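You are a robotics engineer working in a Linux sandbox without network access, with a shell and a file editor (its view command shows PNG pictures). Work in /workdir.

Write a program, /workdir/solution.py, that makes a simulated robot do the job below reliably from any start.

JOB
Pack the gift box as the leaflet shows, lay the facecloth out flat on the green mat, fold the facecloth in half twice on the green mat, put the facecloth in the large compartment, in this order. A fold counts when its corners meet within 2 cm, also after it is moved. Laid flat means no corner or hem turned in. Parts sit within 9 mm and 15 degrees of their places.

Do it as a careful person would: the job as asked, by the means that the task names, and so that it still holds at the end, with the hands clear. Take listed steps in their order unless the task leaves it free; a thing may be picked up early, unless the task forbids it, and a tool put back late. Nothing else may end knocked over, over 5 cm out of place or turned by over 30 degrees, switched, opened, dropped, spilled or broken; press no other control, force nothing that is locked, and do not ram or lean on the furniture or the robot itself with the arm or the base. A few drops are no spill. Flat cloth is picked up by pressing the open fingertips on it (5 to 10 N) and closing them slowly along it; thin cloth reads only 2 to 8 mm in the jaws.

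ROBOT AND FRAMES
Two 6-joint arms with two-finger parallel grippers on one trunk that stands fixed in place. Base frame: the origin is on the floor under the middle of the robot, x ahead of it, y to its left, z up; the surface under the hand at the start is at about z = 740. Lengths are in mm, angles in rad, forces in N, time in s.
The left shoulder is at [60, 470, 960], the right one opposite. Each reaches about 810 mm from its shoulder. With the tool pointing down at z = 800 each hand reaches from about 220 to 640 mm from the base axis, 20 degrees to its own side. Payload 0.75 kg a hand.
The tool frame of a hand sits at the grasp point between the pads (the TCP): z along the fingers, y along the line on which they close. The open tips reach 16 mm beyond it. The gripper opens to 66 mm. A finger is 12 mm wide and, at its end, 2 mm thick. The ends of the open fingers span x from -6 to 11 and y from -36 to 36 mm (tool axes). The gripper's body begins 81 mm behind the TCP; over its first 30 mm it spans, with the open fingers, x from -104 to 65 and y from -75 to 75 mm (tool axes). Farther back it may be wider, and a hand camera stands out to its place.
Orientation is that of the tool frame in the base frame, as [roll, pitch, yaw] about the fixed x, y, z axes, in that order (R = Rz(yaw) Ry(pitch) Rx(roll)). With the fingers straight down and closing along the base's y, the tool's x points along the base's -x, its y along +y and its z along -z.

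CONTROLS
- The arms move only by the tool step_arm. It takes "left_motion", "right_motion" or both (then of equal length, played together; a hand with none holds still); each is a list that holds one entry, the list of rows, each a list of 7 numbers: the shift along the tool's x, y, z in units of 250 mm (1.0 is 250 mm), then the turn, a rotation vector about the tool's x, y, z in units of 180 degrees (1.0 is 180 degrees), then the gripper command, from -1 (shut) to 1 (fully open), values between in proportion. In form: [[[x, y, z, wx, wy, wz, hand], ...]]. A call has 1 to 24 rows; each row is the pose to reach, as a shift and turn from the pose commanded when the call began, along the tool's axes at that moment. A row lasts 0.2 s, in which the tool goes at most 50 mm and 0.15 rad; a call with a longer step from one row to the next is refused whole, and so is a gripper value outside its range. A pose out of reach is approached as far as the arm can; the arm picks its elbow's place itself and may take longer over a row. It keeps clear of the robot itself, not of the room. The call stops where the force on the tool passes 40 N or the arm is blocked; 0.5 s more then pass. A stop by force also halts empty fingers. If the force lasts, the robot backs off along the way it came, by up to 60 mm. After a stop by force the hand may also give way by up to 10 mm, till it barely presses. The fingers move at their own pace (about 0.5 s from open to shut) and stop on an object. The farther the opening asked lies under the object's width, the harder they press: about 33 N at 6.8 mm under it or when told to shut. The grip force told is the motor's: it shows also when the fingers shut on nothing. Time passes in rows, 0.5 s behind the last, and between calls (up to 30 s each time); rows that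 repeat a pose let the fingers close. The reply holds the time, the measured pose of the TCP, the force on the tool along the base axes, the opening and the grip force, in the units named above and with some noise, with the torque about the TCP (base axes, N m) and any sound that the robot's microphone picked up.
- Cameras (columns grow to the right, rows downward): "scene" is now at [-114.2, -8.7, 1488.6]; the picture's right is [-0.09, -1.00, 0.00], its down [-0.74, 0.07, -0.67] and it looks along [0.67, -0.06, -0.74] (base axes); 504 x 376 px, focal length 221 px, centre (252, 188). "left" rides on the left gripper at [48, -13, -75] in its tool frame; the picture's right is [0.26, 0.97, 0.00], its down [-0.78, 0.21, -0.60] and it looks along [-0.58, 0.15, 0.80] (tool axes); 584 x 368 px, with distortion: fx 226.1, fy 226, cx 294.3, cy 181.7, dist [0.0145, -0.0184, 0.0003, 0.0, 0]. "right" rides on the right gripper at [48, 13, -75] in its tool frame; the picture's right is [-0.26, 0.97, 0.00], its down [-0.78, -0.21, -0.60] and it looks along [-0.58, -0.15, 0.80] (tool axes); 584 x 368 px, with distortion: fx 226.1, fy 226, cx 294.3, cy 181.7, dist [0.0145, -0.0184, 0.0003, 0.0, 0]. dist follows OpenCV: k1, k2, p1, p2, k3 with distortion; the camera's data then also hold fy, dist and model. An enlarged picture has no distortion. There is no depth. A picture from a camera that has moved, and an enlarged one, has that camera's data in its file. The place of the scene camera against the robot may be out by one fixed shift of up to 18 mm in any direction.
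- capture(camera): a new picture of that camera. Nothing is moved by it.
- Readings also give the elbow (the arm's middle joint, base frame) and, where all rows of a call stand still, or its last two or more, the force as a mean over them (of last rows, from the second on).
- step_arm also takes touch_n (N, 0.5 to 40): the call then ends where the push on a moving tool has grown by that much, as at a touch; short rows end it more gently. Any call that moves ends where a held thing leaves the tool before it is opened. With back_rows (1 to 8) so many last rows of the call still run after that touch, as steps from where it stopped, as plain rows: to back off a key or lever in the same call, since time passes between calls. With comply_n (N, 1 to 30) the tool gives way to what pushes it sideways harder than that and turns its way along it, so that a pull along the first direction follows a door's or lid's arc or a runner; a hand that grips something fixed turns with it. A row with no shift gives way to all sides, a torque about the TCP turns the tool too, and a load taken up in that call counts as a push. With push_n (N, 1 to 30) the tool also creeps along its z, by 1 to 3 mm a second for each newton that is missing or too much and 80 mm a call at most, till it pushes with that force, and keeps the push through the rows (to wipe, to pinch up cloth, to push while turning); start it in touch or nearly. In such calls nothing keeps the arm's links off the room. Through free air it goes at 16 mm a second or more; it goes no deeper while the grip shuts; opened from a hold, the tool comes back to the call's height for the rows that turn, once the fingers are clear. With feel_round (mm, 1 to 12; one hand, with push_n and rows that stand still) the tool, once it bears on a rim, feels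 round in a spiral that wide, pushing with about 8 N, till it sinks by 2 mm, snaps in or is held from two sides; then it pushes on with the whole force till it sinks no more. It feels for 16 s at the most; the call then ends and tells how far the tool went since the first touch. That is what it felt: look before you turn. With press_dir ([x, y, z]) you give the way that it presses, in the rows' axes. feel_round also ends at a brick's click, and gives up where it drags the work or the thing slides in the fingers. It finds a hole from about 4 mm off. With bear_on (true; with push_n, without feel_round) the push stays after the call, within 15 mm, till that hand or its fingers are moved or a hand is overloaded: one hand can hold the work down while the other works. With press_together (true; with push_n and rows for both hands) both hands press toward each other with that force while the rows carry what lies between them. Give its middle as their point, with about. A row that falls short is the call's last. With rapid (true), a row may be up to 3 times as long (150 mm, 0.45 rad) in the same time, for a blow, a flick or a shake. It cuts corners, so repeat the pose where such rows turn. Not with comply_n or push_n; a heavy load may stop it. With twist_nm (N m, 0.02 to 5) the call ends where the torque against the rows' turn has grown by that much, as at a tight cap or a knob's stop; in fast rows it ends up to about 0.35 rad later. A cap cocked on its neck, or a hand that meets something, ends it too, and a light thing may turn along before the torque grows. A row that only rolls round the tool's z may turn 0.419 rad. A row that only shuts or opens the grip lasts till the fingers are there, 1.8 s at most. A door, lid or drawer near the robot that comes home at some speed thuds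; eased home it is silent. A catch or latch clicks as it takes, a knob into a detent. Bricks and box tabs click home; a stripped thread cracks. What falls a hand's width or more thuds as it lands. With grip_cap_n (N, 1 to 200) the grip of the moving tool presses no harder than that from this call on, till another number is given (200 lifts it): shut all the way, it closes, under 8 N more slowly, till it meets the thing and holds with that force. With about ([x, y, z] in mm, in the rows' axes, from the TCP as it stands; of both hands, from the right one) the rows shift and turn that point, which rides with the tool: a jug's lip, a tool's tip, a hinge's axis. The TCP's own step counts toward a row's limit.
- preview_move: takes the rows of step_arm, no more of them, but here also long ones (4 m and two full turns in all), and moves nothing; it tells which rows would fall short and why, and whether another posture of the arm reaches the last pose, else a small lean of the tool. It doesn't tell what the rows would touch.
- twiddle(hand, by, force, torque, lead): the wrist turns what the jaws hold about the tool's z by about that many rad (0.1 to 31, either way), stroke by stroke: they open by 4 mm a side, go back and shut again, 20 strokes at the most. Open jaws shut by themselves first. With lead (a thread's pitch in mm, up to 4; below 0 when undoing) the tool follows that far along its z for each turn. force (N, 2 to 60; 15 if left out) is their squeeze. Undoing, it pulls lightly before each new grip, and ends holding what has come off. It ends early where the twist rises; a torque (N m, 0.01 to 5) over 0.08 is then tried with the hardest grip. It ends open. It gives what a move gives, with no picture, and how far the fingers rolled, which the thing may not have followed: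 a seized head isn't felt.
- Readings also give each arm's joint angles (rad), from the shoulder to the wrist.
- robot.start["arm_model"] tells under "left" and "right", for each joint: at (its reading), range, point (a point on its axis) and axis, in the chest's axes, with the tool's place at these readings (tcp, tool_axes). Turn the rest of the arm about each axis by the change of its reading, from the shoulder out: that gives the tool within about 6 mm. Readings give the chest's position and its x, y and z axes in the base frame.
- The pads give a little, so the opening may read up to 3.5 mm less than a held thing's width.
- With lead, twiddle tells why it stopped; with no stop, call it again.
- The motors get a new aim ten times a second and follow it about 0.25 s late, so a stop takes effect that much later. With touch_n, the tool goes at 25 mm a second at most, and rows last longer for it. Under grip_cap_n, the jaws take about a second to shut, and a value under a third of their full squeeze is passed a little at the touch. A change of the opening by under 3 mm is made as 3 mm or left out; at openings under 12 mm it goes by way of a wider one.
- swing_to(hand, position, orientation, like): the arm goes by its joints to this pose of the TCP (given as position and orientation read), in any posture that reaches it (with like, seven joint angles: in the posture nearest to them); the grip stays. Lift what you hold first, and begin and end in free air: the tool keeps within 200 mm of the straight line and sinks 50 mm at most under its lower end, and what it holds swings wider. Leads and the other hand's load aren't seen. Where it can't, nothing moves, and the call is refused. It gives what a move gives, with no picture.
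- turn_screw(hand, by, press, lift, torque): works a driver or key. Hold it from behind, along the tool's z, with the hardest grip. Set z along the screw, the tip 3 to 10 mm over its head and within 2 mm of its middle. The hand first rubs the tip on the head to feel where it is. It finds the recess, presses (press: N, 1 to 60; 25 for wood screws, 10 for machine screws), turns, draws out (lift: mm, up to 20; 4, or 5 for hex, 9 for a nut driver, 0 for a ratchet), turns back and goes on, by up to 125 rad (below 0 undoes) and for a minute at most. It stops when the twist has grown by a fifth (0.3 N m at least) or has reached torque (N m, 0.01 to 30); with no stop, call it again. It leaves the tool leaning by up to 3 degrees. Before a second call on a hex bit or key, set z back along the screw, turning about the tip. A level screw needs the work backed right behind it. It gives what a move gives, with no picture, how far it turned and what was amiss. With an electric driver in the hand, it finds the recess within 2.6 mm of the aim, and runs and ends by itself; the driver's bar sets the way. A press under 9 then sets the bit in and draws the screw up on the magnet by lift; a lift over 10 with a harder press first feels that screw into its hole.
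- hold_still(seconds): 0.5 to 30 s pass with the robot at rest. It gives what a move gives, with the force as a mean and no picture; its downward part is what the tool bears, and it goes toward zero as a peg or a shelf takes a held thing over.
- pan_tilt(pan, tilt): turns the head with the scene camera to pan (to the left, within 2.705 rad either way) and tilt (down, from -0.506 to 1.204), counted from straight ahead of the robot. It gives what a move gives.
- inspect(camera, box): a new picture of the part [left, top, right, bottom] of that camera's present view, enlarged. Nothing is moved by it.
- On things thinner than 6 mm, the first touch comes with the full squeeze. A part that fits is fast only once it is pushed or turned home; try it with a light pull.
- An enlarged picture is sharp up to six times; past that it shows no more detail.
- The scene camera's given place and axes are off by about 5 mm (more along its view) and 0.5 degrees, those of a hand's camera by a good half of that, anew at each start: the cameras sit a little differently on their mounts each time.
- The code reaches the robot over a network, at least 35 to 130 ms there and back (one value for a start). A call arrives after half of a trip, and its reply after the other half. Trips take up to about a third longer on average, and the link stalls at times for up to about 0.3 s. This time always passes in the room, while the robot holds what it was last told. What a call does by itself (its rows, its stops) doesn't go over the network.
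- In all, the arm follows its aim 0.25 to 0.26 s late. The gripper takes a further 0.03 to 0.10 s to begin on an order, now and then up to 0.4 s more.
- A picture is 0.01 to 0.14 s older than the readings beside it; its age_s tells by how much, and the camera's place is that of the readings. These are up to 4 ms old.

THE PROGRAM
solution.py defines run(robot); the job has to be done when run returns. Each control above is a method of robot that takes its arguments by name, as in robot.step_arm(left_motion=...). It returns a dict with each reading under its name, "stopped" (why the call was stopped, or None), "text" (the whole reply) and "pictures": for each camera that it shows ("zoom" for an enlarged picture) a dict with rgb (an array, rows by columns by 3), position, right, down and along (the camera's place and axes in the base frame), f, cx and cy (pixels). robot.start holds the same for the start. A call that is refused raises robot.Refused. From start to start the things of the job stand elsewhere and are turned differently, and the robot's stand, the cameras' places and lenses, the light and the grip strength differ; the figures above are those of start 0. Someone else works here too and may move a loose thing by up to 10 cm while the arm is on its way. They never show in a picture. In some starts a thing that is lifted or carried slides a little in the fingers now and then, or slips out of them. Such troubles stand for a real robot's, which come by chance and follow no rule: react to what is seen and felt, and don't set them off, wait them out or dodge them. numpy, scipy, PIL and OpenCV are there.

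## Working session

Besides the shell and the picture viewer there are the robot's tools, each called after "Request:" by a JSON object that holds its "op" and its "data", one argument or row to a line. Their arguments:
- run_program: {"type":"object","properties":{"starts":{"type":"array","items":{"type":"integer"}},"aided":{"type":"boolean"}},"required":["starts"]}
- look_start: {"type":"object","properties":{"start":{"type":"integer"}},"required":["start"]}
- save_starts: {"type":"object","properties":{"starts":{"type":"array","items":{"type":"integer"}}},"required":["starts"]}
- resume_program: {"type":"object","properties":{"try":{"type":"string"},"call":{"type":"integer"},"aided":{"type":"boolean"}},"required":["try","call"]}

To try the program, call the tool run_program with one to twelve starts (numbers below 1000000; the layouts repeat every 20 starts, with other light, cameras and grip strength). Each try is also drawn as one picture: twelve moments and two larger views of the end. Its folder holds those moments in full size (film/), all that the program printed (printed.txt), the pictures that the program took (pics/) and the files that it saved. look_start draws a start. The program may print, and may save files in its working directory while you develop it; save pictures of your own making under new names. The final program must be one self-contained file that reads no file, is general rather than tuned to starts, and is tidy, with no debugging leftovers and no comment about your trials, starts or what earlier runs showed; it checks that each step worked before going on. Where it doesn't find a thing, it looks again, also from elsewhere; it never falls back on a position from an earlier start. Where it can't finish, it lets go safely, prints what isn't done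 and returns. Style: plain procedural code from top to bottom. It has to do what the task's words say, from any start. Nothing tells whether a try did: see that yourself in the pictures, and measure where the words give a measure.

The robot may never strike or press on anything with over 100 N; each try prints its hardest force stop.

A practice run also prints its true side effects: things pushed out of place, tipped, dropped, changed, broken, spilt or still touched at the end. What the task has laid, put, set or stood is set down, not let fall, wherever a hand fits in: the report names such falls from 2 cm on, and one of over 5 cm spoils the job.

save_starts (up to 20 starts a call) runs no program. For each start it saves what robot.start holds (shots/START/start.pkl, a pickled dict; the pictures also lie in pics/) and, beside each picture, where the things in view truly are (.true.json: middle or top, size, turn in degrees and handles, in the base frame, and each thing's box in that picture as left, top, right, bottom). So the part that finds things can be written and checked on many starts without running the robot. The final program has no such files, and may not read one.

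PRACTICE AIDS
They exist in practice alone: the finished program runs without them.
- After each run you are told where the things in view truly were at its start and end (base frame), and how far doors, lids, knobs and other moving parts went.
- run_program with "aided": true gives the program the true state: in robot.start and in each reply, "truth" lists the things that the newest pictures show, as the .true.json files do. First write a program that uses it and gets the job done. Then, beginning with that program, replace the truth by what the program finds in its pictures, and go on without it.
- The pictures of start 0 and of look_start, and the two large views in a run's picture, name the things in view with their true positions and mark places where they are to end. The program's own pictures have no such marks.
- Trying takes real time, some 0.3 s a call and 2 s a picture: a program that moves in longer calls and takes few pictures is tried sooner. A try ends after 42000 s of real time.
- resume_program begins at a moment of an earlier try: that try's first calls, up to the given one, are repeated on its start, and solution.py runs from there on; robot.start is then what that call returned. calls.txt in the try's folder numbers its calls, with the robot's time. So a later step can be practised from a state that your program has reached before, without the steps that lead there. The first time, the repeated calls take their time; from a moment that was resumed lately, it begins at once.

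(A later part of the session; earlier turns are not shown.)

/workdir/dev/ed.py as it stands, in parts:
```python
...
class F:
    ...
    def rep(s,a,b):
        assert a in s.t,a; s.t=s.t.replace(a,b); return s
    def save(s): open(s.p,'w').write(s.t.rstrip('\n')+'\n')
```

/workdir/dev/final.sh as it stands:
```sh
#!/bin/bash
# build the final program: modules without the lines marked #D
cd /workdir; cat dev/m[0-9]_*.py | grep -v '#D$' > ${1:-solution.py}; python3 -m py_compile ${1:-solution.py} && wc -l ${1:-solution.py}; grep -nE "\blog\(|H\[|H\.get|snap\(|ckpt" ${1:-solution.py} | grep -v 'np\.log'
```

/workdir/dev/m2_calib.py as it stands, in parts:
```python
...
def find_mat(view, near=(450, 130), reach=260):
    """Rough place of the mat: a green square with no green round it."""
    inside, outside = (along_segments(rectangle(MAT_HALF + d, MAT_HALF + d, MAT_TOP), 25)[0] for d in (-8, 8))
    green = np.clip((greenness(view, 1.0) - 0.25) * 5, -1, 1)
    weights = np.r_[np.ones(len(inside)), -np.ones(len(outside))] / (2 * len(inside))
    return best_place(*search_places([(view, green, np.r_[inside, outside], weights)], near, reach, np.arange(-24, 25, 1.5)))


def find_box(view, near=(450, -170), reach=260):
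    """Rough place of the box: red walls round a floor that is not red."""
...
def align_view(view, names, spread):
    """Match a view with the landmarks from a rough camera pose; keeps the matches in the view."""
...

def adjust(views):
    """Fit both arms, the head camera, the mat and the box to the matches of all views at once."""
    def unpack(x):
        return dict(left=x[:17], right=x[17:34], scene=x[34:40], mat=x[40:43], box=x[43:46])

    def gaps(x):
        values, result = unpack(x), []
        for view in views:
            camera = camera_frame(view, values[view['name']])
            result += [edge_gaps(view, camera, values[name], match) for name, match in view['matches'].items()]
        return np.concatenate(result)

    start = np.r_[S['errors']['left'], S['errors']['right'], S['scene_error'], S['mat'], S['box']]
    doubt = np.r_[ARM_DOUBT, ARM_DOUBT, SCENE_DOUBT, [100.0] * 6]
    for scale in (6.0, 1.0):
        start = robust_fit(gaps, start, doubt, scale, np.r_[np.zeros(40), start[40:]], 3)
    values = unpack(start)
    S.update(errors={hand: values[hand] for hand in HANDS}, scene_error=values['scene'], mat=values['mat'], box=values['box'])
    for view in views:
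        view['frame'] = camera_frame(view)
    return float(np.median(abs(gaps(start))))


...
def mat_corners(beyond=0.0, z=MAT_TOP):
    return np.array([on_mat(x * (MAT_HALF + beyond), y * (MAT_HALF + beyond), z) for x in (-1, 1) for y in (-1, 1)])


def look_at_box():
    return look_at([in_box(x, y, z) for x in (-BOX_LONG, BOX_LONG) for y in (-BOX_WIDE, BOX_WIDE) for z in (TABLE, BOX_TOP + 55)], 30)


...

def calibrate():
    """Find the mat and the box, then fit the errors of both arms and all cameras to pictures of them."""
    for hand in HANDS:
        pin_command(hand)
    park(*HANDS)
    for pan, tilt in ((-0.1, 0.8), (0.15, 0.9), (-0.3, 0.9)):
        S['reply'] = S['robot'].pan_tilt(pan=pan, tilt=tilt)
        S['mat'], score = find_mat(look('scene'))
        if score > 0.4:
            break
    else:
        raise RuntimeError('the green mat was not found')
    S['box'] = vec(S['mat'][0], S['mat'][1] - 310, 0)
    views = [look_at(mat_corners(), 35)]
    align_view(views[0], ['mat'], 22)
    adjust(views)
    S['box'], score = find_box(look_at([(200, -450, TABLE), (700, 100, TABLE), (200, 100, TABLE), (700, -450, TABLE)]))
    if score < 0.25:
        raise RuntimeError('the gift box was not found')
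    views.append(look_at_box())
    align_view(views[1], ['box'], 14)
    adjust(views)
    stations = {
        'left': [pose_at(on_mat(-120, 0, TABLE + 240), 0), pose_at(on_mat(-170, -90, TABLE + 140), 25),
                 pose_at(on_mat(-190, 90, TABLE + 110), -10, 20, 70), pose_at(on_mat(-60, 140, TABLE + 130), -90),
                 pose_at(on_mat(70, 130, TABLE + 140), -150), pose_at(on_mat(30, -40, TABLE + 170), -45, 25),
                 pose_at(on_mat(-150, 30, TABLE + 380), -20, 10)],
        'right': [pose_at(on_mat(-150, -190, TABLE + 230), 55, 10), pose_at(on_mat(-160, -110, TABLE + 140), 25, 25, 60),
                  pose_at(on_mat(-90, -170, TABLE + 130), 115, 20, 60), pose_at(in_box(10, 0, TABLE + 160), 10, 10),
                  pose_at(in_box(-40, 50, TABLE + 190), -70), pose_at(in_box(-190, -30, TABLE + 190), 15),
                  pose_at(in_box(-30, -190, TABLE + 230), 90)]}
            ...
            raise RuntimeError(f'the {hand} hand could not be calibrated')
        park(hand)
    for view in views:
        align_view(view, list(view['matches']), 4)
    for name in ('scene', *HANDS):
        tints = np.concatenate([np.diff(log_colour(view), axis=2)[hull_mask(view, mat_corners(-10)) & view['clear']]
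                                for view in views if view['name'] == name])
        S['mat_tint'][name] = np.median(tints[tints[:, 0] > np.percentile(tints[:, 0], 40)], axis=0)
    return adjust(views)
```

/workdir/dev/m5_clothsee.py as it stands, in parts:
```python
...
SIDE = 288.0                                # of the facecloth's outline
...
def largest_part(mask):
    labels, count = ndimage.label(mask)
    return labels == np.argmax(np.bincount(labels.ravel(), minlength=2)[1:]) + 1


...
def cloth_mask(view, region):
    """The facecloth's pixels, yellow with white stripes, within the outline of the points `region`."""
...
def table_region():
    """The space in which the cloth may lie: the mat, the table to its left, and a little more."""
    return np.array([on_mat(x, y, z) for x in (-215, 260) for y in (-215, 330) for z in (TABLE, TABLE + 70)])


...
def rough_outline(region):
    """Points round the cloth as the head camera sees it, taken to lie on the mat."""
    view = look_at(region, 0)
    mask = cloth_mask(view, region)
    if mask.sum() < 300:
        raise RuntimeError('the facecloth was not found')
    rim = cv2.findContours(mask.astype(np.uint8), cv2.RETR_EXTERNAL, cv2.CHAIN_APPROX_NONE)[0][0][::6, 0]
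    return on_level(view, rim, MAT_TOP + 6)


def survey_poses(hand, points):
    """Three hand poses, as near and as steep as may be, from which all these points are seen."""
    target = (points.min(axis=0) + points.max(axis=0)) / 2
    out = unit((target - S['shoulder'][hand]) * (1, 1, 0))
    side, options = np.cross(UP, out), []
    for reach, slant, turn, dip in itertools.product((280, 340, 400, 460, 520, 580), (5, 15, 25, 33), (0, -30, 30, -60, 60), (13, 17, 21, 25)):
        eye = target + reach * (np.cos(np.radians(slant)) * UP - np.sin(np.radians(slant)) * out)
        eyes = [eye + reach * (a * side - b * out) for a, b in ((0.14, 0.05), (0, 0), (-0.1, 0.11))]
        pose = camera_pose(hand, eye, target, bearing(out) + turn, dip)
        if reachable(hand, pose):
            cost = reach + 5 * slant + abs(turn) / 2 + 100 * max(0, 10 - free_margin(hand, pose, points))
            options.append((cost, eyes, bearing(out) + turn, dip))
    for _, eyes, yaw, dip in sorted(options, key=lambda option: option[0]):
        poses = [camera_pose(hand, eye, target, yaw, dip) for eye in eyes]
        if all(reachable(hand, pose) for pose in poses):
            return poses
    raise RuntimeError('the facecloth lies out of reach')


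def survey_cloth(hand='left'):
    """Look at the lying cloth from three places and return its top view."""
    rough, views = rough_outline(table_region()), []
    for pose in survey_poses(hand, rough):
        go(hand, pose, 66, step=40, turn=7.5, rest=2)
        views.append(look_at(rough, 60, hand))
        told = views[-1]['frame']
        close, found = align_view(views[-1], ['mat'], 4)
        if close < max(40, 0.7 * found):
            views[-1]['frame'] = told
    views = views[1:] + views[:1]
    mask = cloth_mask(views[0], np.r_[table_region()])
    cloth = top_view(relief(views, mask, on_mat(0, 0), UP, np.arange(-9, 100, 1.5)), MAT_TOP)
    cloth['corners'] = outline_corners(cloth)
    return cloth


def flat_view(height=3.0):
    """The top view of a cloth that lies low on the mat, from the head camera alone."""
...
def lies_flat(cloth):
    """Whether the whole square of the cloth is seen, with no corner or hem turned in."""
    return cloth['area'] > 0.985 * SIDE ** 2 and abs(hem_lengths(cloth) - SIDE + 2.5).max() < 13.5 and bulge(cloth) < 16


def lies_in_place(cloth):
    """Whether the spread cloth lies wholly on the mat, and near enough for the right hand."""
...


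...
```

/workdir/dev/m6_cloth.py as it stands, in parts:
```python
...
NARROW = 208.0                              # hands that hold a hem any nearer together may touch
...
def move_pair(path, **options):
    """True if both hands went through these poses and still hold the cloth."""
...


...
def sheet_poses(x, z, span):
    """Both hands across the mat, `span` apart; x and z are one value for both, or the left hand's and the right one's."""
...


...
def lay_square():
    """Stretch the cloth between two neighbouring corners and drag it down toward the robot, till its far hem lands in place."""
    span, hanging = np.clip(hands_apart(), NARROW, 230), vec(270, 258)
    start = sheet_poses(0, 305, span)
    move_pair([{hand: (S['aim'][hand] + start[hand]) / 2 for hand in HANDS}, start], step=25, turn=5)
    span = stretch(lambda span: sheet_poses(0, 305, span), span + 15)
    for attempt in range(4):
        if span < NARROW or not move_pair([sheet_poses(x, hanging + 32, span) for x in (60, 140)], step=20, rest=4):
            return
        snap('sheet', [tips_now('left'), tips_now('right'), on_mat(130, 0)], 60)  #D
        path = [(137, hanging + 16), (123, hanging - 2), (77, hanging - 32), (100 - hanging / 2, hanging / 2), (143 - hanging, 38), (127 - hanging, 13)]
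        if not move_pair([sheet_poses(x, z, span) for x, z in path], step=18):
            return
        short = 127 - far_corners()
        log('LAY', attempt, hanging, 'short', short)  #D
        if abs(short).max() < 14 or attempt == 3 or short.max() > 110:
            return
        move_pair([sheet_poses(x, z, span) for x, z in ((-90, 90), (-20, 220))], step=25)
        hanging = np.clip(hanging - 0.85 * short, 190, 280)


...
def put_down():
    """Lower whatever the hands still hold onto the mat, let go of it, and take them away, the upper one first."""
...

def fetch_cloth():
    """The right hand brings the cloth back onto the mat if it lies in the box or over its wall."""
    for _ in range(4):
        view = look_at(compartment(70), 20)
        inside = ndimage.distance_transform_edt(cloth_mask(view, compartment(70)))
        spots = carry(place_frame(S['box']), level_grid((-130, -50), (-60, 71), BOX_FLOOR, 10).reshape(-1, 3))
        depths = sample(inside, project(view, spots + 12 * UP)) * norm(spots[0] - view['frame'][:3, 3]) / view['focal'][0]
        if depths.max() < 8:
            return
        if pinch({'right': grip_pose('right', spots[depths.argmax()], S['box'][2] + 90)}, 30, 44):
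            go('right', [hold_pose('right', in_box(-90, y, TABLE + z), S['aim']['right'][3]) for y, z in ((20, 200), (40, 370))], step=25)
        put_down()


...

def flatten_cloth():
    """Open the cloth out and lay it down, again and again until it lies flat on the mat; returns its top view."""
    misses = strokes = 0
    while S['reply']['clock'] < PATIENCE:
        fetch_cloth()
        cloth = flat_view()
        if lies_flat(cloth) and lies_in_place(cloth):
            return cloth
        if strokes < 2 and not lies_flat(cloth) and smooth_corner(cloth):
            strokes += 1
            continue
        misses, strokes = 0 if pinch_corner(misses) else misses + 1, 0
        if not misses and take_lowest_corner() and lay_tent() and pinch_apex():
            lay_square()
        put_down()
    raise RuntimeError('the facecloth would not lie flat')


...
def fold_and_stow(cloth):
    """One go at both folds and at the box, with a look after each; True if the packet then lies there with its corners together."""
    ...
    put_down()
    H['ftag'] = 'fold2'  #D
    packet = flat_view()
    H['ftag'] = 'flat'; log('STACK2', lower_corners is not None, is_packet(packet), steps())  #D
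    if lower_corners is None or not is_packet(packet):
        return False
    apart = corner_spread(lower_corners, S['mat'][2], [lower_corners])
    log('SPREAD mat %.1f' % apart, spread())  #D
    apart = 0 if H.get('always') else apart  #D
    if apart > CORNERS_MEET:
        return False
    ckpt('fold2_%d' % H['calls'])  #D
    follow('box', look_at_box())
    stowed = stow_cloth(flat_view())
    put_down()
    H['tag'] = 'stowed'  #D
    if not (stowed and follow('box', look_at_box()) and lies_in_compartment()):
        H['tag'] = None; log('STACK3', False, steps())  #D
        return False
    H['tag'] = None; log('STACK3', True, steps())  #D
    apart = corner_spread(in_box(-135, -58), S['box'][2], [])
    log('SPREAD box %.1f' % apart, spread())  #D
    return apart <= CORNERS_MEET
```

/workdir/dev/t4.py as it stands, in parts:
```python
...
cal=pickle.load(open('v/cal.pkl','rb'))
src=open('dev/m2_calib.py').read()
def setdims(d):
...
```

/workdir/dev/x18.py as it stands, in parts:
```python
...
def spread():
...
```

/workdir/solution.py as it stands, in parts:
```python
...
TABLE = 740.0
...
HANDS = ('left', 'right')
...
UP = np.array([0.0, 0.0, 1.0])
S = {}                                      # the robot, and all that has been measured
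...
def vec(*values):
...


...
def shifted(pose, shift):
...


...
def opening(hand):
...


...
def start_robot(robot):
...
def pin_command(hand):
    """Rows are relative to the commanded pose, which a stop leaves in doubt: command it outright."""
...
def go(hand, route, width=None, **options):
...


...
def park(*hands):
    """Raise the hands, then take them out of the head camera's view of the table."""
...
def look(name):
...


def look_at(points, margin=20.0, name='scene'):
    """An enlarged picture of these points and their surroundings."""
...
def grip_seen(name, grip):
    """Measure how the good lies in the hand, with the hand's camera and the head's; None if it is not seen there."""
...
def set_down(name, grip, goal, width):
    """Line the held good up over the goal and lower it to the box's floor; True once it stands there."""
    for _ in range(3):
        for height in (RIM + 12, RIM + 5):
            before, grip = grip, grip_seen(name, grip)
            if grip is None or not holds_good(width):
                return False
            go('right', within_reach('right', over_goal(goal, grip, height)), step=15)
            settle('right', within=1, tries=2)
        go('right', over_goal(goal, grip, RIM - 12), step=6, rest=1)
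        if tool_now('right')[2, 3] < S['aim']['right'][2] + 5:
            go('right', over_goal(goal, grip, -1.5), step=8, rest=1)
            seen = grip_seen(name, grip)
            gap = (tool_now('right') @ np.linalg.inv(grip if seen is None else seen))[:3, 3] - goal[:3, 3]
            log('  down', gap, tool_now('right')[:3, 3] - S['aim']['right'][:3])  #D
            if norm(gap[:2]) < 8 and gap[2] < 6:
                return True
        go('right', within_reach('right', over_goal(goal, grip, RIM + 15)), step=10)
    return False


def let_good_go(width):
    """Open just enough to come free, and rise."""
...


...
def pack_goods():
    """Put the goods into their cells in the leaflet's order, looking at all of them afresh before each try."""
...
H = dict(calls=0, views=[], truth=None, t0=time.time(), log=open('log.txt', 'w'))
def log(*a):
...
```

```bash
cd /workdir/dev; cat > /tmp/e.py <<'EOF'
from ed import F
f=F('m6_cloth.py')
f.rep("if span < NARROW or not move_pair([sheet_poses(x, hanging + 32, span) for x in (60, 140)], step=20, rest=4):",
      "if not NARROW < span < SIDE + 15 or not move_pair([sheet_poses(x, hanging + 32, span) for x in (60, 140)], step=20, rest=4):")
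f.rep("""        fetch_cloth()
        cloth = flat_view()
""","""        fetch_cloth()
        cloth = find_cloth()
""")
f.rep('''def flatten_cloth():''','''def find_cloth():
    """The cloth's top view from the head camera or, where that does not show it, from the left hand's."""
    try:
        return flat_view()
    except LookupError:
        cloth = survey_cloth()
        park('left')
        return cloth


def flatten_cloth():''')
f.rep("""        if lies_flat(cloth) and lies_in_place(cloth):
            return cloth
""","""        if lies_flat(cloth) and lies_in_place(cloth):
            print(f'The facecloth lies flat after {S["reply"]["clock"]:.0f} s.')
            return cloth
""")
f.rep("""    apart = 0 if H.get('always') else apart  #D
""","""    apart = 0 if H.get('always') else apart  #D
    print(f'Folded twice on the mat, its corners lie {apart:.0f} mm apart.')
""")
f.rep("""    log('SPREAD box %.1f' % apart, spread())  #D
""","""    log('SPREAD box %.1f' % apart, spread())  #D
    print(f'In the box, its corners lie {apart:.0f} mm apart.')
""")
f.save()

f=F('m5_clothsee.py')
f.rep('''    """Points round the cloth as the head camera sees it, taken to lie on the mat."""''',
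      '''    """Points round the cloth as the head camera sees it, taken to lie on the mat; round the whole mat if it sees none."""''')
f.rep("""    if mask.sum() < 300:
        raise RuntimeError('the facecloth was not found')
    rim =""","""    if mask.sum() < 300:
        return mat_corners()
    rim =""")
f.rep("raise RuntimeError('the facecloth lies out of reach')","raise LookupError('the left hand cannot get a view of the facecloth')")
f.rep("""    mask = cloth_mask(views[0], np.r_[table_region()])
""","""    mask = cloth_mask(views[0], table_region())
    if mask.sum() < 300:
        raise LookupError('the facecloth was not found')
""")
f.rep("raise RuntimeError('the facecloth was not found')","raise LookupError('the facecloth was not found')")
f.rep('''def survey_cloth(hand='left'):
    """Look at the lying cloth from three places and return its top view."""
    rough, views = rough_outline(table_region()), []
    for pose in survey_poses(hand, rough):
        go(hand, pose, 66, step=40, turn=7.5, rest=2)
        views.append(look_at(rough, 60, hand))''','''def survey_cloth():
    """Look at the lying cloth from three places with the left hand, and return its top view."""
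    rough, views = rough_outline(table_region()), []
    for pose in survey_poses('left', rough):
        go('left', pose, 66, step=40, turn=7.5, rest=2)
        views.append(look_at(rough, 60, 'left'))''')
f.save()

f=F('m4_goods.py')
f.rep("before, grip = grip, grip_seen(name, grip)","grip = grip_seen(name, grip)")
f.save()

f=F('m2_calib.py')
f.rep('''def calibrate():
    """Find the mat and the box, then fit the errors of both arms and all cameras to pictures of them."""
    for hand in HANDS:
        pin_command(hand)
    park(*HANDS)
    for pan, tilt in ((-0.1, 0.8), (0.15, 0.9), (-0.3, 0.9)):
        S['reply'] = S['robot'].pan_tilt(pan=pan, tilt=tilt)
        S['mat'], score = find_mat(look('scene'))
        if score > 0.4:
            break
    else:
        raise RuntimeError('the green mat was not found')
    S['box'] = vec(S['mat'][0], S['mat'][1] - 310, 0)
    views = [look_at(mat_corners(), 35)]
    align_view(views[0], ['mat'], 22)
    adjust(views)
    S['box'], score = find_box(look_at([(200, -450, TABLE), (700, 100, TABLE), (200, 100, TABLE), (700, -450, TABLE)]))
    if score < 0.25:
        raise RuntimeError('the gift box was not found')
    views.append(look_at_box())
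    align_view(views[1], ['box'], 14)
    adjust(views)
''','''def find_mat_and_box():
    """Turn the head until it sees both the mat and the box; returns a view of each."""
    for pan, tilt in ((-0.1, 0.8), (0.15, 0.9), (-0.3, 0.9), (-0.1, 0.65)):
        S['reply'] = S['robot'].pan_tilt(pan=pan, tilt=tilt)
        S['mat'], score = find_mat(look('scene'))
        if score < 0.4:
            continue
        S['box'] = vec(S['mat'][0], S['mat'][1] - 310, 0)
        views = [look_at(mat_corners(), 35)]
        align_view(views[0], ['mat'], 22)
        adjust(views)
        S['box'], score = find_box(look_at([(200, -450, TABLE), (700, 100, TABLE), (200, 100, TABLE), (700, -450, TABLE)]))
        if score > 0.25:
            views.append(look_at_box())
            align_view(views[1], ['box'], 14)
            adjust(views)
            return views
    raise RuntimeError('the green mat and the gift box were not both found')


def calibrate():
    """Find the mat and the box, then fit the errors of both arms and all cameras to pictures of them."""
    for hand in HANDS:
        pin_command(hand)
    park(*HANDS)
    views = find_mat_and_box()
''')
f.rep("    return adjust(views)\n","    adjust(views)\n")
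f.rep("    return float(np.median(abs(gaps(start))))\n","")
f.save()
EOF
PYTHONPATH=. python3 /tmp/e.py
grep -n "calibrate()\|adjust(" x_common.py x18.py x2[2-4].py
cat > m7_run.py <<'EOF'


# ---------------------------------------------------------------- the job

MISHAPS = (LookupError, ValueError, cv2.error)      # what a picture that does not show the expected thing leads to


def let_go_safely():
    """Lower whatever the hands still hold until it rests, let go of it, and take them away."""
    if S['width']['right'] < 5 and opening('right') > 25:
        go('right', shifted(S['aim']['right'], (TABLE + 25 - S['aim']['right'][2]) * UP), step=8, touch_n=10)
        let_good_go(opening('right'))
    put_down()


def pack_cloth():
    """Lay the facecloth flat, fold it and put it in the box, and begin anew whenever a step falls short."""
    mishaps = 0
    while mishaps < 5:
        try:
            if fold_and_stow(flatten_cloth()):
                return
            print('That is not good enough, so the facecloth is laid out anew.')
        except MISHAPS as mishap:
            print(f'The facecloth is put down and looked for anew: {mishap}.')
            mishaps += 1
            put_down()
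    raise RuntimeError('the facecloth could not be made out')


def run(robot):
    start_robot(robot)
    undone = ['packing the gift box', 'laying the facecloth flat', 'folding it twice', 'putting it in the large compartment']
    try:
        calibrate()
        pack_goods()
        print(f'The gift box is packed after {S["reply"]["clock"]:.0f} s.')
        del undone[0]
        pack_cloth()
        print('Done: the gift box is packed, and the facecloth lies in it, folded twice.')
    except (RuntimeError, robot.Refused, *MISHAPS) as trouble:
        print(f'Not done: {", ".join(undone)}. Reason: {trouble}.')
        let_go_safely()
EOF
cd /workdir; dev/final.sh; python3 -m pyflakes solution.py 2>/dev/null | head; grep -n "span" runs/055_start*/log.txt 2>/dev/null | head -0; dev/lg.sh 055 'stretch' 60 | awk '{print $NF}' | sort -n | uniq -c | awk '{printf "%s ", $2}' | cut -c1-1500
```

```text
x_common.py:6:        log('calib', calibrate()); set_gauge(); ckpt('cal')
2251 solution.py
485:    """log(green / red): high on the mat, near zero on wood and cloth, low on the red box."""
1335:    """log(green / red) and log(blue / green), counted from what this camera makes of the mat."""
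start1 start10 start12 start13 start14 start17 start18 start19 start3 start4 start5 start9 206.331 211.545 213.418 230.104 233.815 239.498 240.523 240.892 242.044 242.709 243.759 244.581 244.739 245.296 245.796 247.642 247.971 248.490 249.901 251.159 251.518 252.072 252.552 252.724 254.118 254.707 255.756 255.849 255.981 256.037 256.358 257.106 257.543 257.735 257.900 258.410 258.543 258.617 259.258 260.232 260.408 261.041 262.766 263.343 263.582 263.869 264.263 266.896 267.308 269.004 269.400 270.218 273.993 281.206 285.151 287.124 289.606 295.955 297.174 304.386 311.656 312.371 315.636 316.400 320.622 335.091 351.699 359.637 365.657 374.102 378.826 379.740 382.002 382.054 382.671 383.648 383.889 385.440 386.118 386.664 386.831 388.258 388.408 388.988 389.131 389.511 389.671 389.838 390.269 391.614 391.843 393.003 393.078 393.403 396.769 
```

```bash
cd /workdir; cat > /tmp/unused.py <<'EOF'
import ast,re,sys
src=open('solution.py').read(); t=ast.parse(src)
names=[n.name for n in t.body if isinstance(n,ast.FunctionDef)]
for n in t.body:
    if isinstance(n,ast.Assign):
        for x in ast.walk(n.targets[0]):
            if isinstance(x,ast.Name): names.append(x.id)
loads=[x.id for x in ast.walk(t) if isinstance(x,ast.Name) and isinstance(x.ctx,ast.Load)]
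print('unused globals',[n for n in names if n not in loads])
print('dups',[n for n in set(names) if names.count(n)>1])
import builtins
imported={'itertools','cv2','np','ndimage','distance','Rotation'}
for fn in [n for n in t.body if isinstance(n,ast.FunctionDef)]:
    st={x.id for x in ast.walk(fn) if isinstance(x,ast.Name) and isinstance(x.ctx,ast.Store)}
    args={a.arg for f in ast.walk(fn) if isinstance(f,(ast.FunctionDef,ast.Lambda)) for a in f.args.args+f.args.kwonlyargs+[x for x in (f.args.vararg,f.args.kwarg) if x]}
    inner={f.name for f in ast.walk(fn) if isinstance(f,ast.FunctionDef)}|{h.name for h in ast.walk(fn) if isinstance(h,ast.ExceptHandler)}
    ld={x.id for x in ast.walk(fn) if isinstance(x,ast.Name) and isinstance(x.ctx,ast.Load)}
    un=(st|args)-ld-{'_'}
    und=ld-st-args-inner-set(names)-imported-set(dir(builtins))
    if un or und: print(fn.name,'unused',un,'undefined',und)
print('longest',max(map(len,src.splitlines())))
EOF
python3 /tmp/unused.py; grep -n "#" solution.py | grep -v "# ----" | cut -c1-170 | head -40
```

```text
unused globals []
dups []
largest_part unused {'count'} undefined set()
longest 154
16:TIP = 16.0                                  # the fingertips reach this far beyond the TCP
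17:FINGER = [(16, (-6, 6), 2), (-20, (-9, 13), 17), (-50, (-13, 20), 34), (-68, (-14, 20), 40)]   # z, x span, thickness
18:ROW_SHIFT, ROW_TURN = 49.0, 0.145             # the most that one row may do
20:MIRROR = {'left': -1.0, 'right': 1.0}       # sense of the waist and roll joints
21:JOINTS = [0, 1, 3, 4, 5, 6]                 # the readings that belong to real joints
26:S = {}                                      # the robot, and all that has been measured
790:GOODS = {                                   # in the leaflet's order; colours are (hue, its spread, least saturation)
798:FINDING_ORDER = ('candle pack', 'soap pack', 'biscuit pack', 'meat loaf can', 'squid can', 'bean can', 'coffee pack')   # plainest colours first
799:WHITE = vec(-0.55, 0.15)                    # its tint, counted from the mat's
800:GROUND = TABLE + 3                          # goods stand on the table or on a board 6 mm thick
801:SEEN = 0.5                                  # the least score of a good that counts as found
1075:                backward = toppled and (place - before[name])[:3, 3] @ place[:3, 2] < 0      # it falls with its top away
1092:PAD = 8.0                                   # the middle of a grip lies this far beyond the TCP
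1093:CARTON_GRIP = 12.0                          # N
1315:SIDE = 288.0                                # of the facecloth's outline
1316:HALF = 147.0                                # from its corners to a fold
1317:PITCH = 1.5                                 # of a top view
1615:CLOTH_GRIP = 18.0                           # N
1616:NARROW = 208.0                              # hands that hold a hem any nearer together may touch
1617:SCOOP_ROOM = 166.0                          # what the leaning right hand needs between the box and the cloth
1618:SAWING = {'left': [-13, 13] * 5, 'right': [0, -26, 0, -26, 0, -24, 0, -22, 0]}     # a scoop's strokes along the hem
1619:PATIENCE = 6000.0                           # s; the cloth is not taken up anew after this time
1620:CORNERS_MEET = 18.0                         # 20 mm, less what a measurement may be out
2213:MISHAPS = (LookupError, ValueError, cv2.error)      # what a picture that does not show the expected thing leads to
```

```bash
cd /workdir; sed -i 's/    labels, count = ndimage.label(mask)/    labels = ndimage.label(mask)[0]/' dev/m5_clothsee.py; sed -i "s/log('calib', calibrate());/calibrate();/" dev/x_common.py; dev/final.sh; python3 /tmp/unused.py; cp solution.py dev/final_v1.py
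```

```text
2251 solution.py
485:    """log(green / red): high on the mat, near zero on wood and cloth, low on the red box."""
1335:    """log(green / red) and log(blue / green), counted from what this camera makes of the mat."""
unused globals []
dups []
longest 154
```

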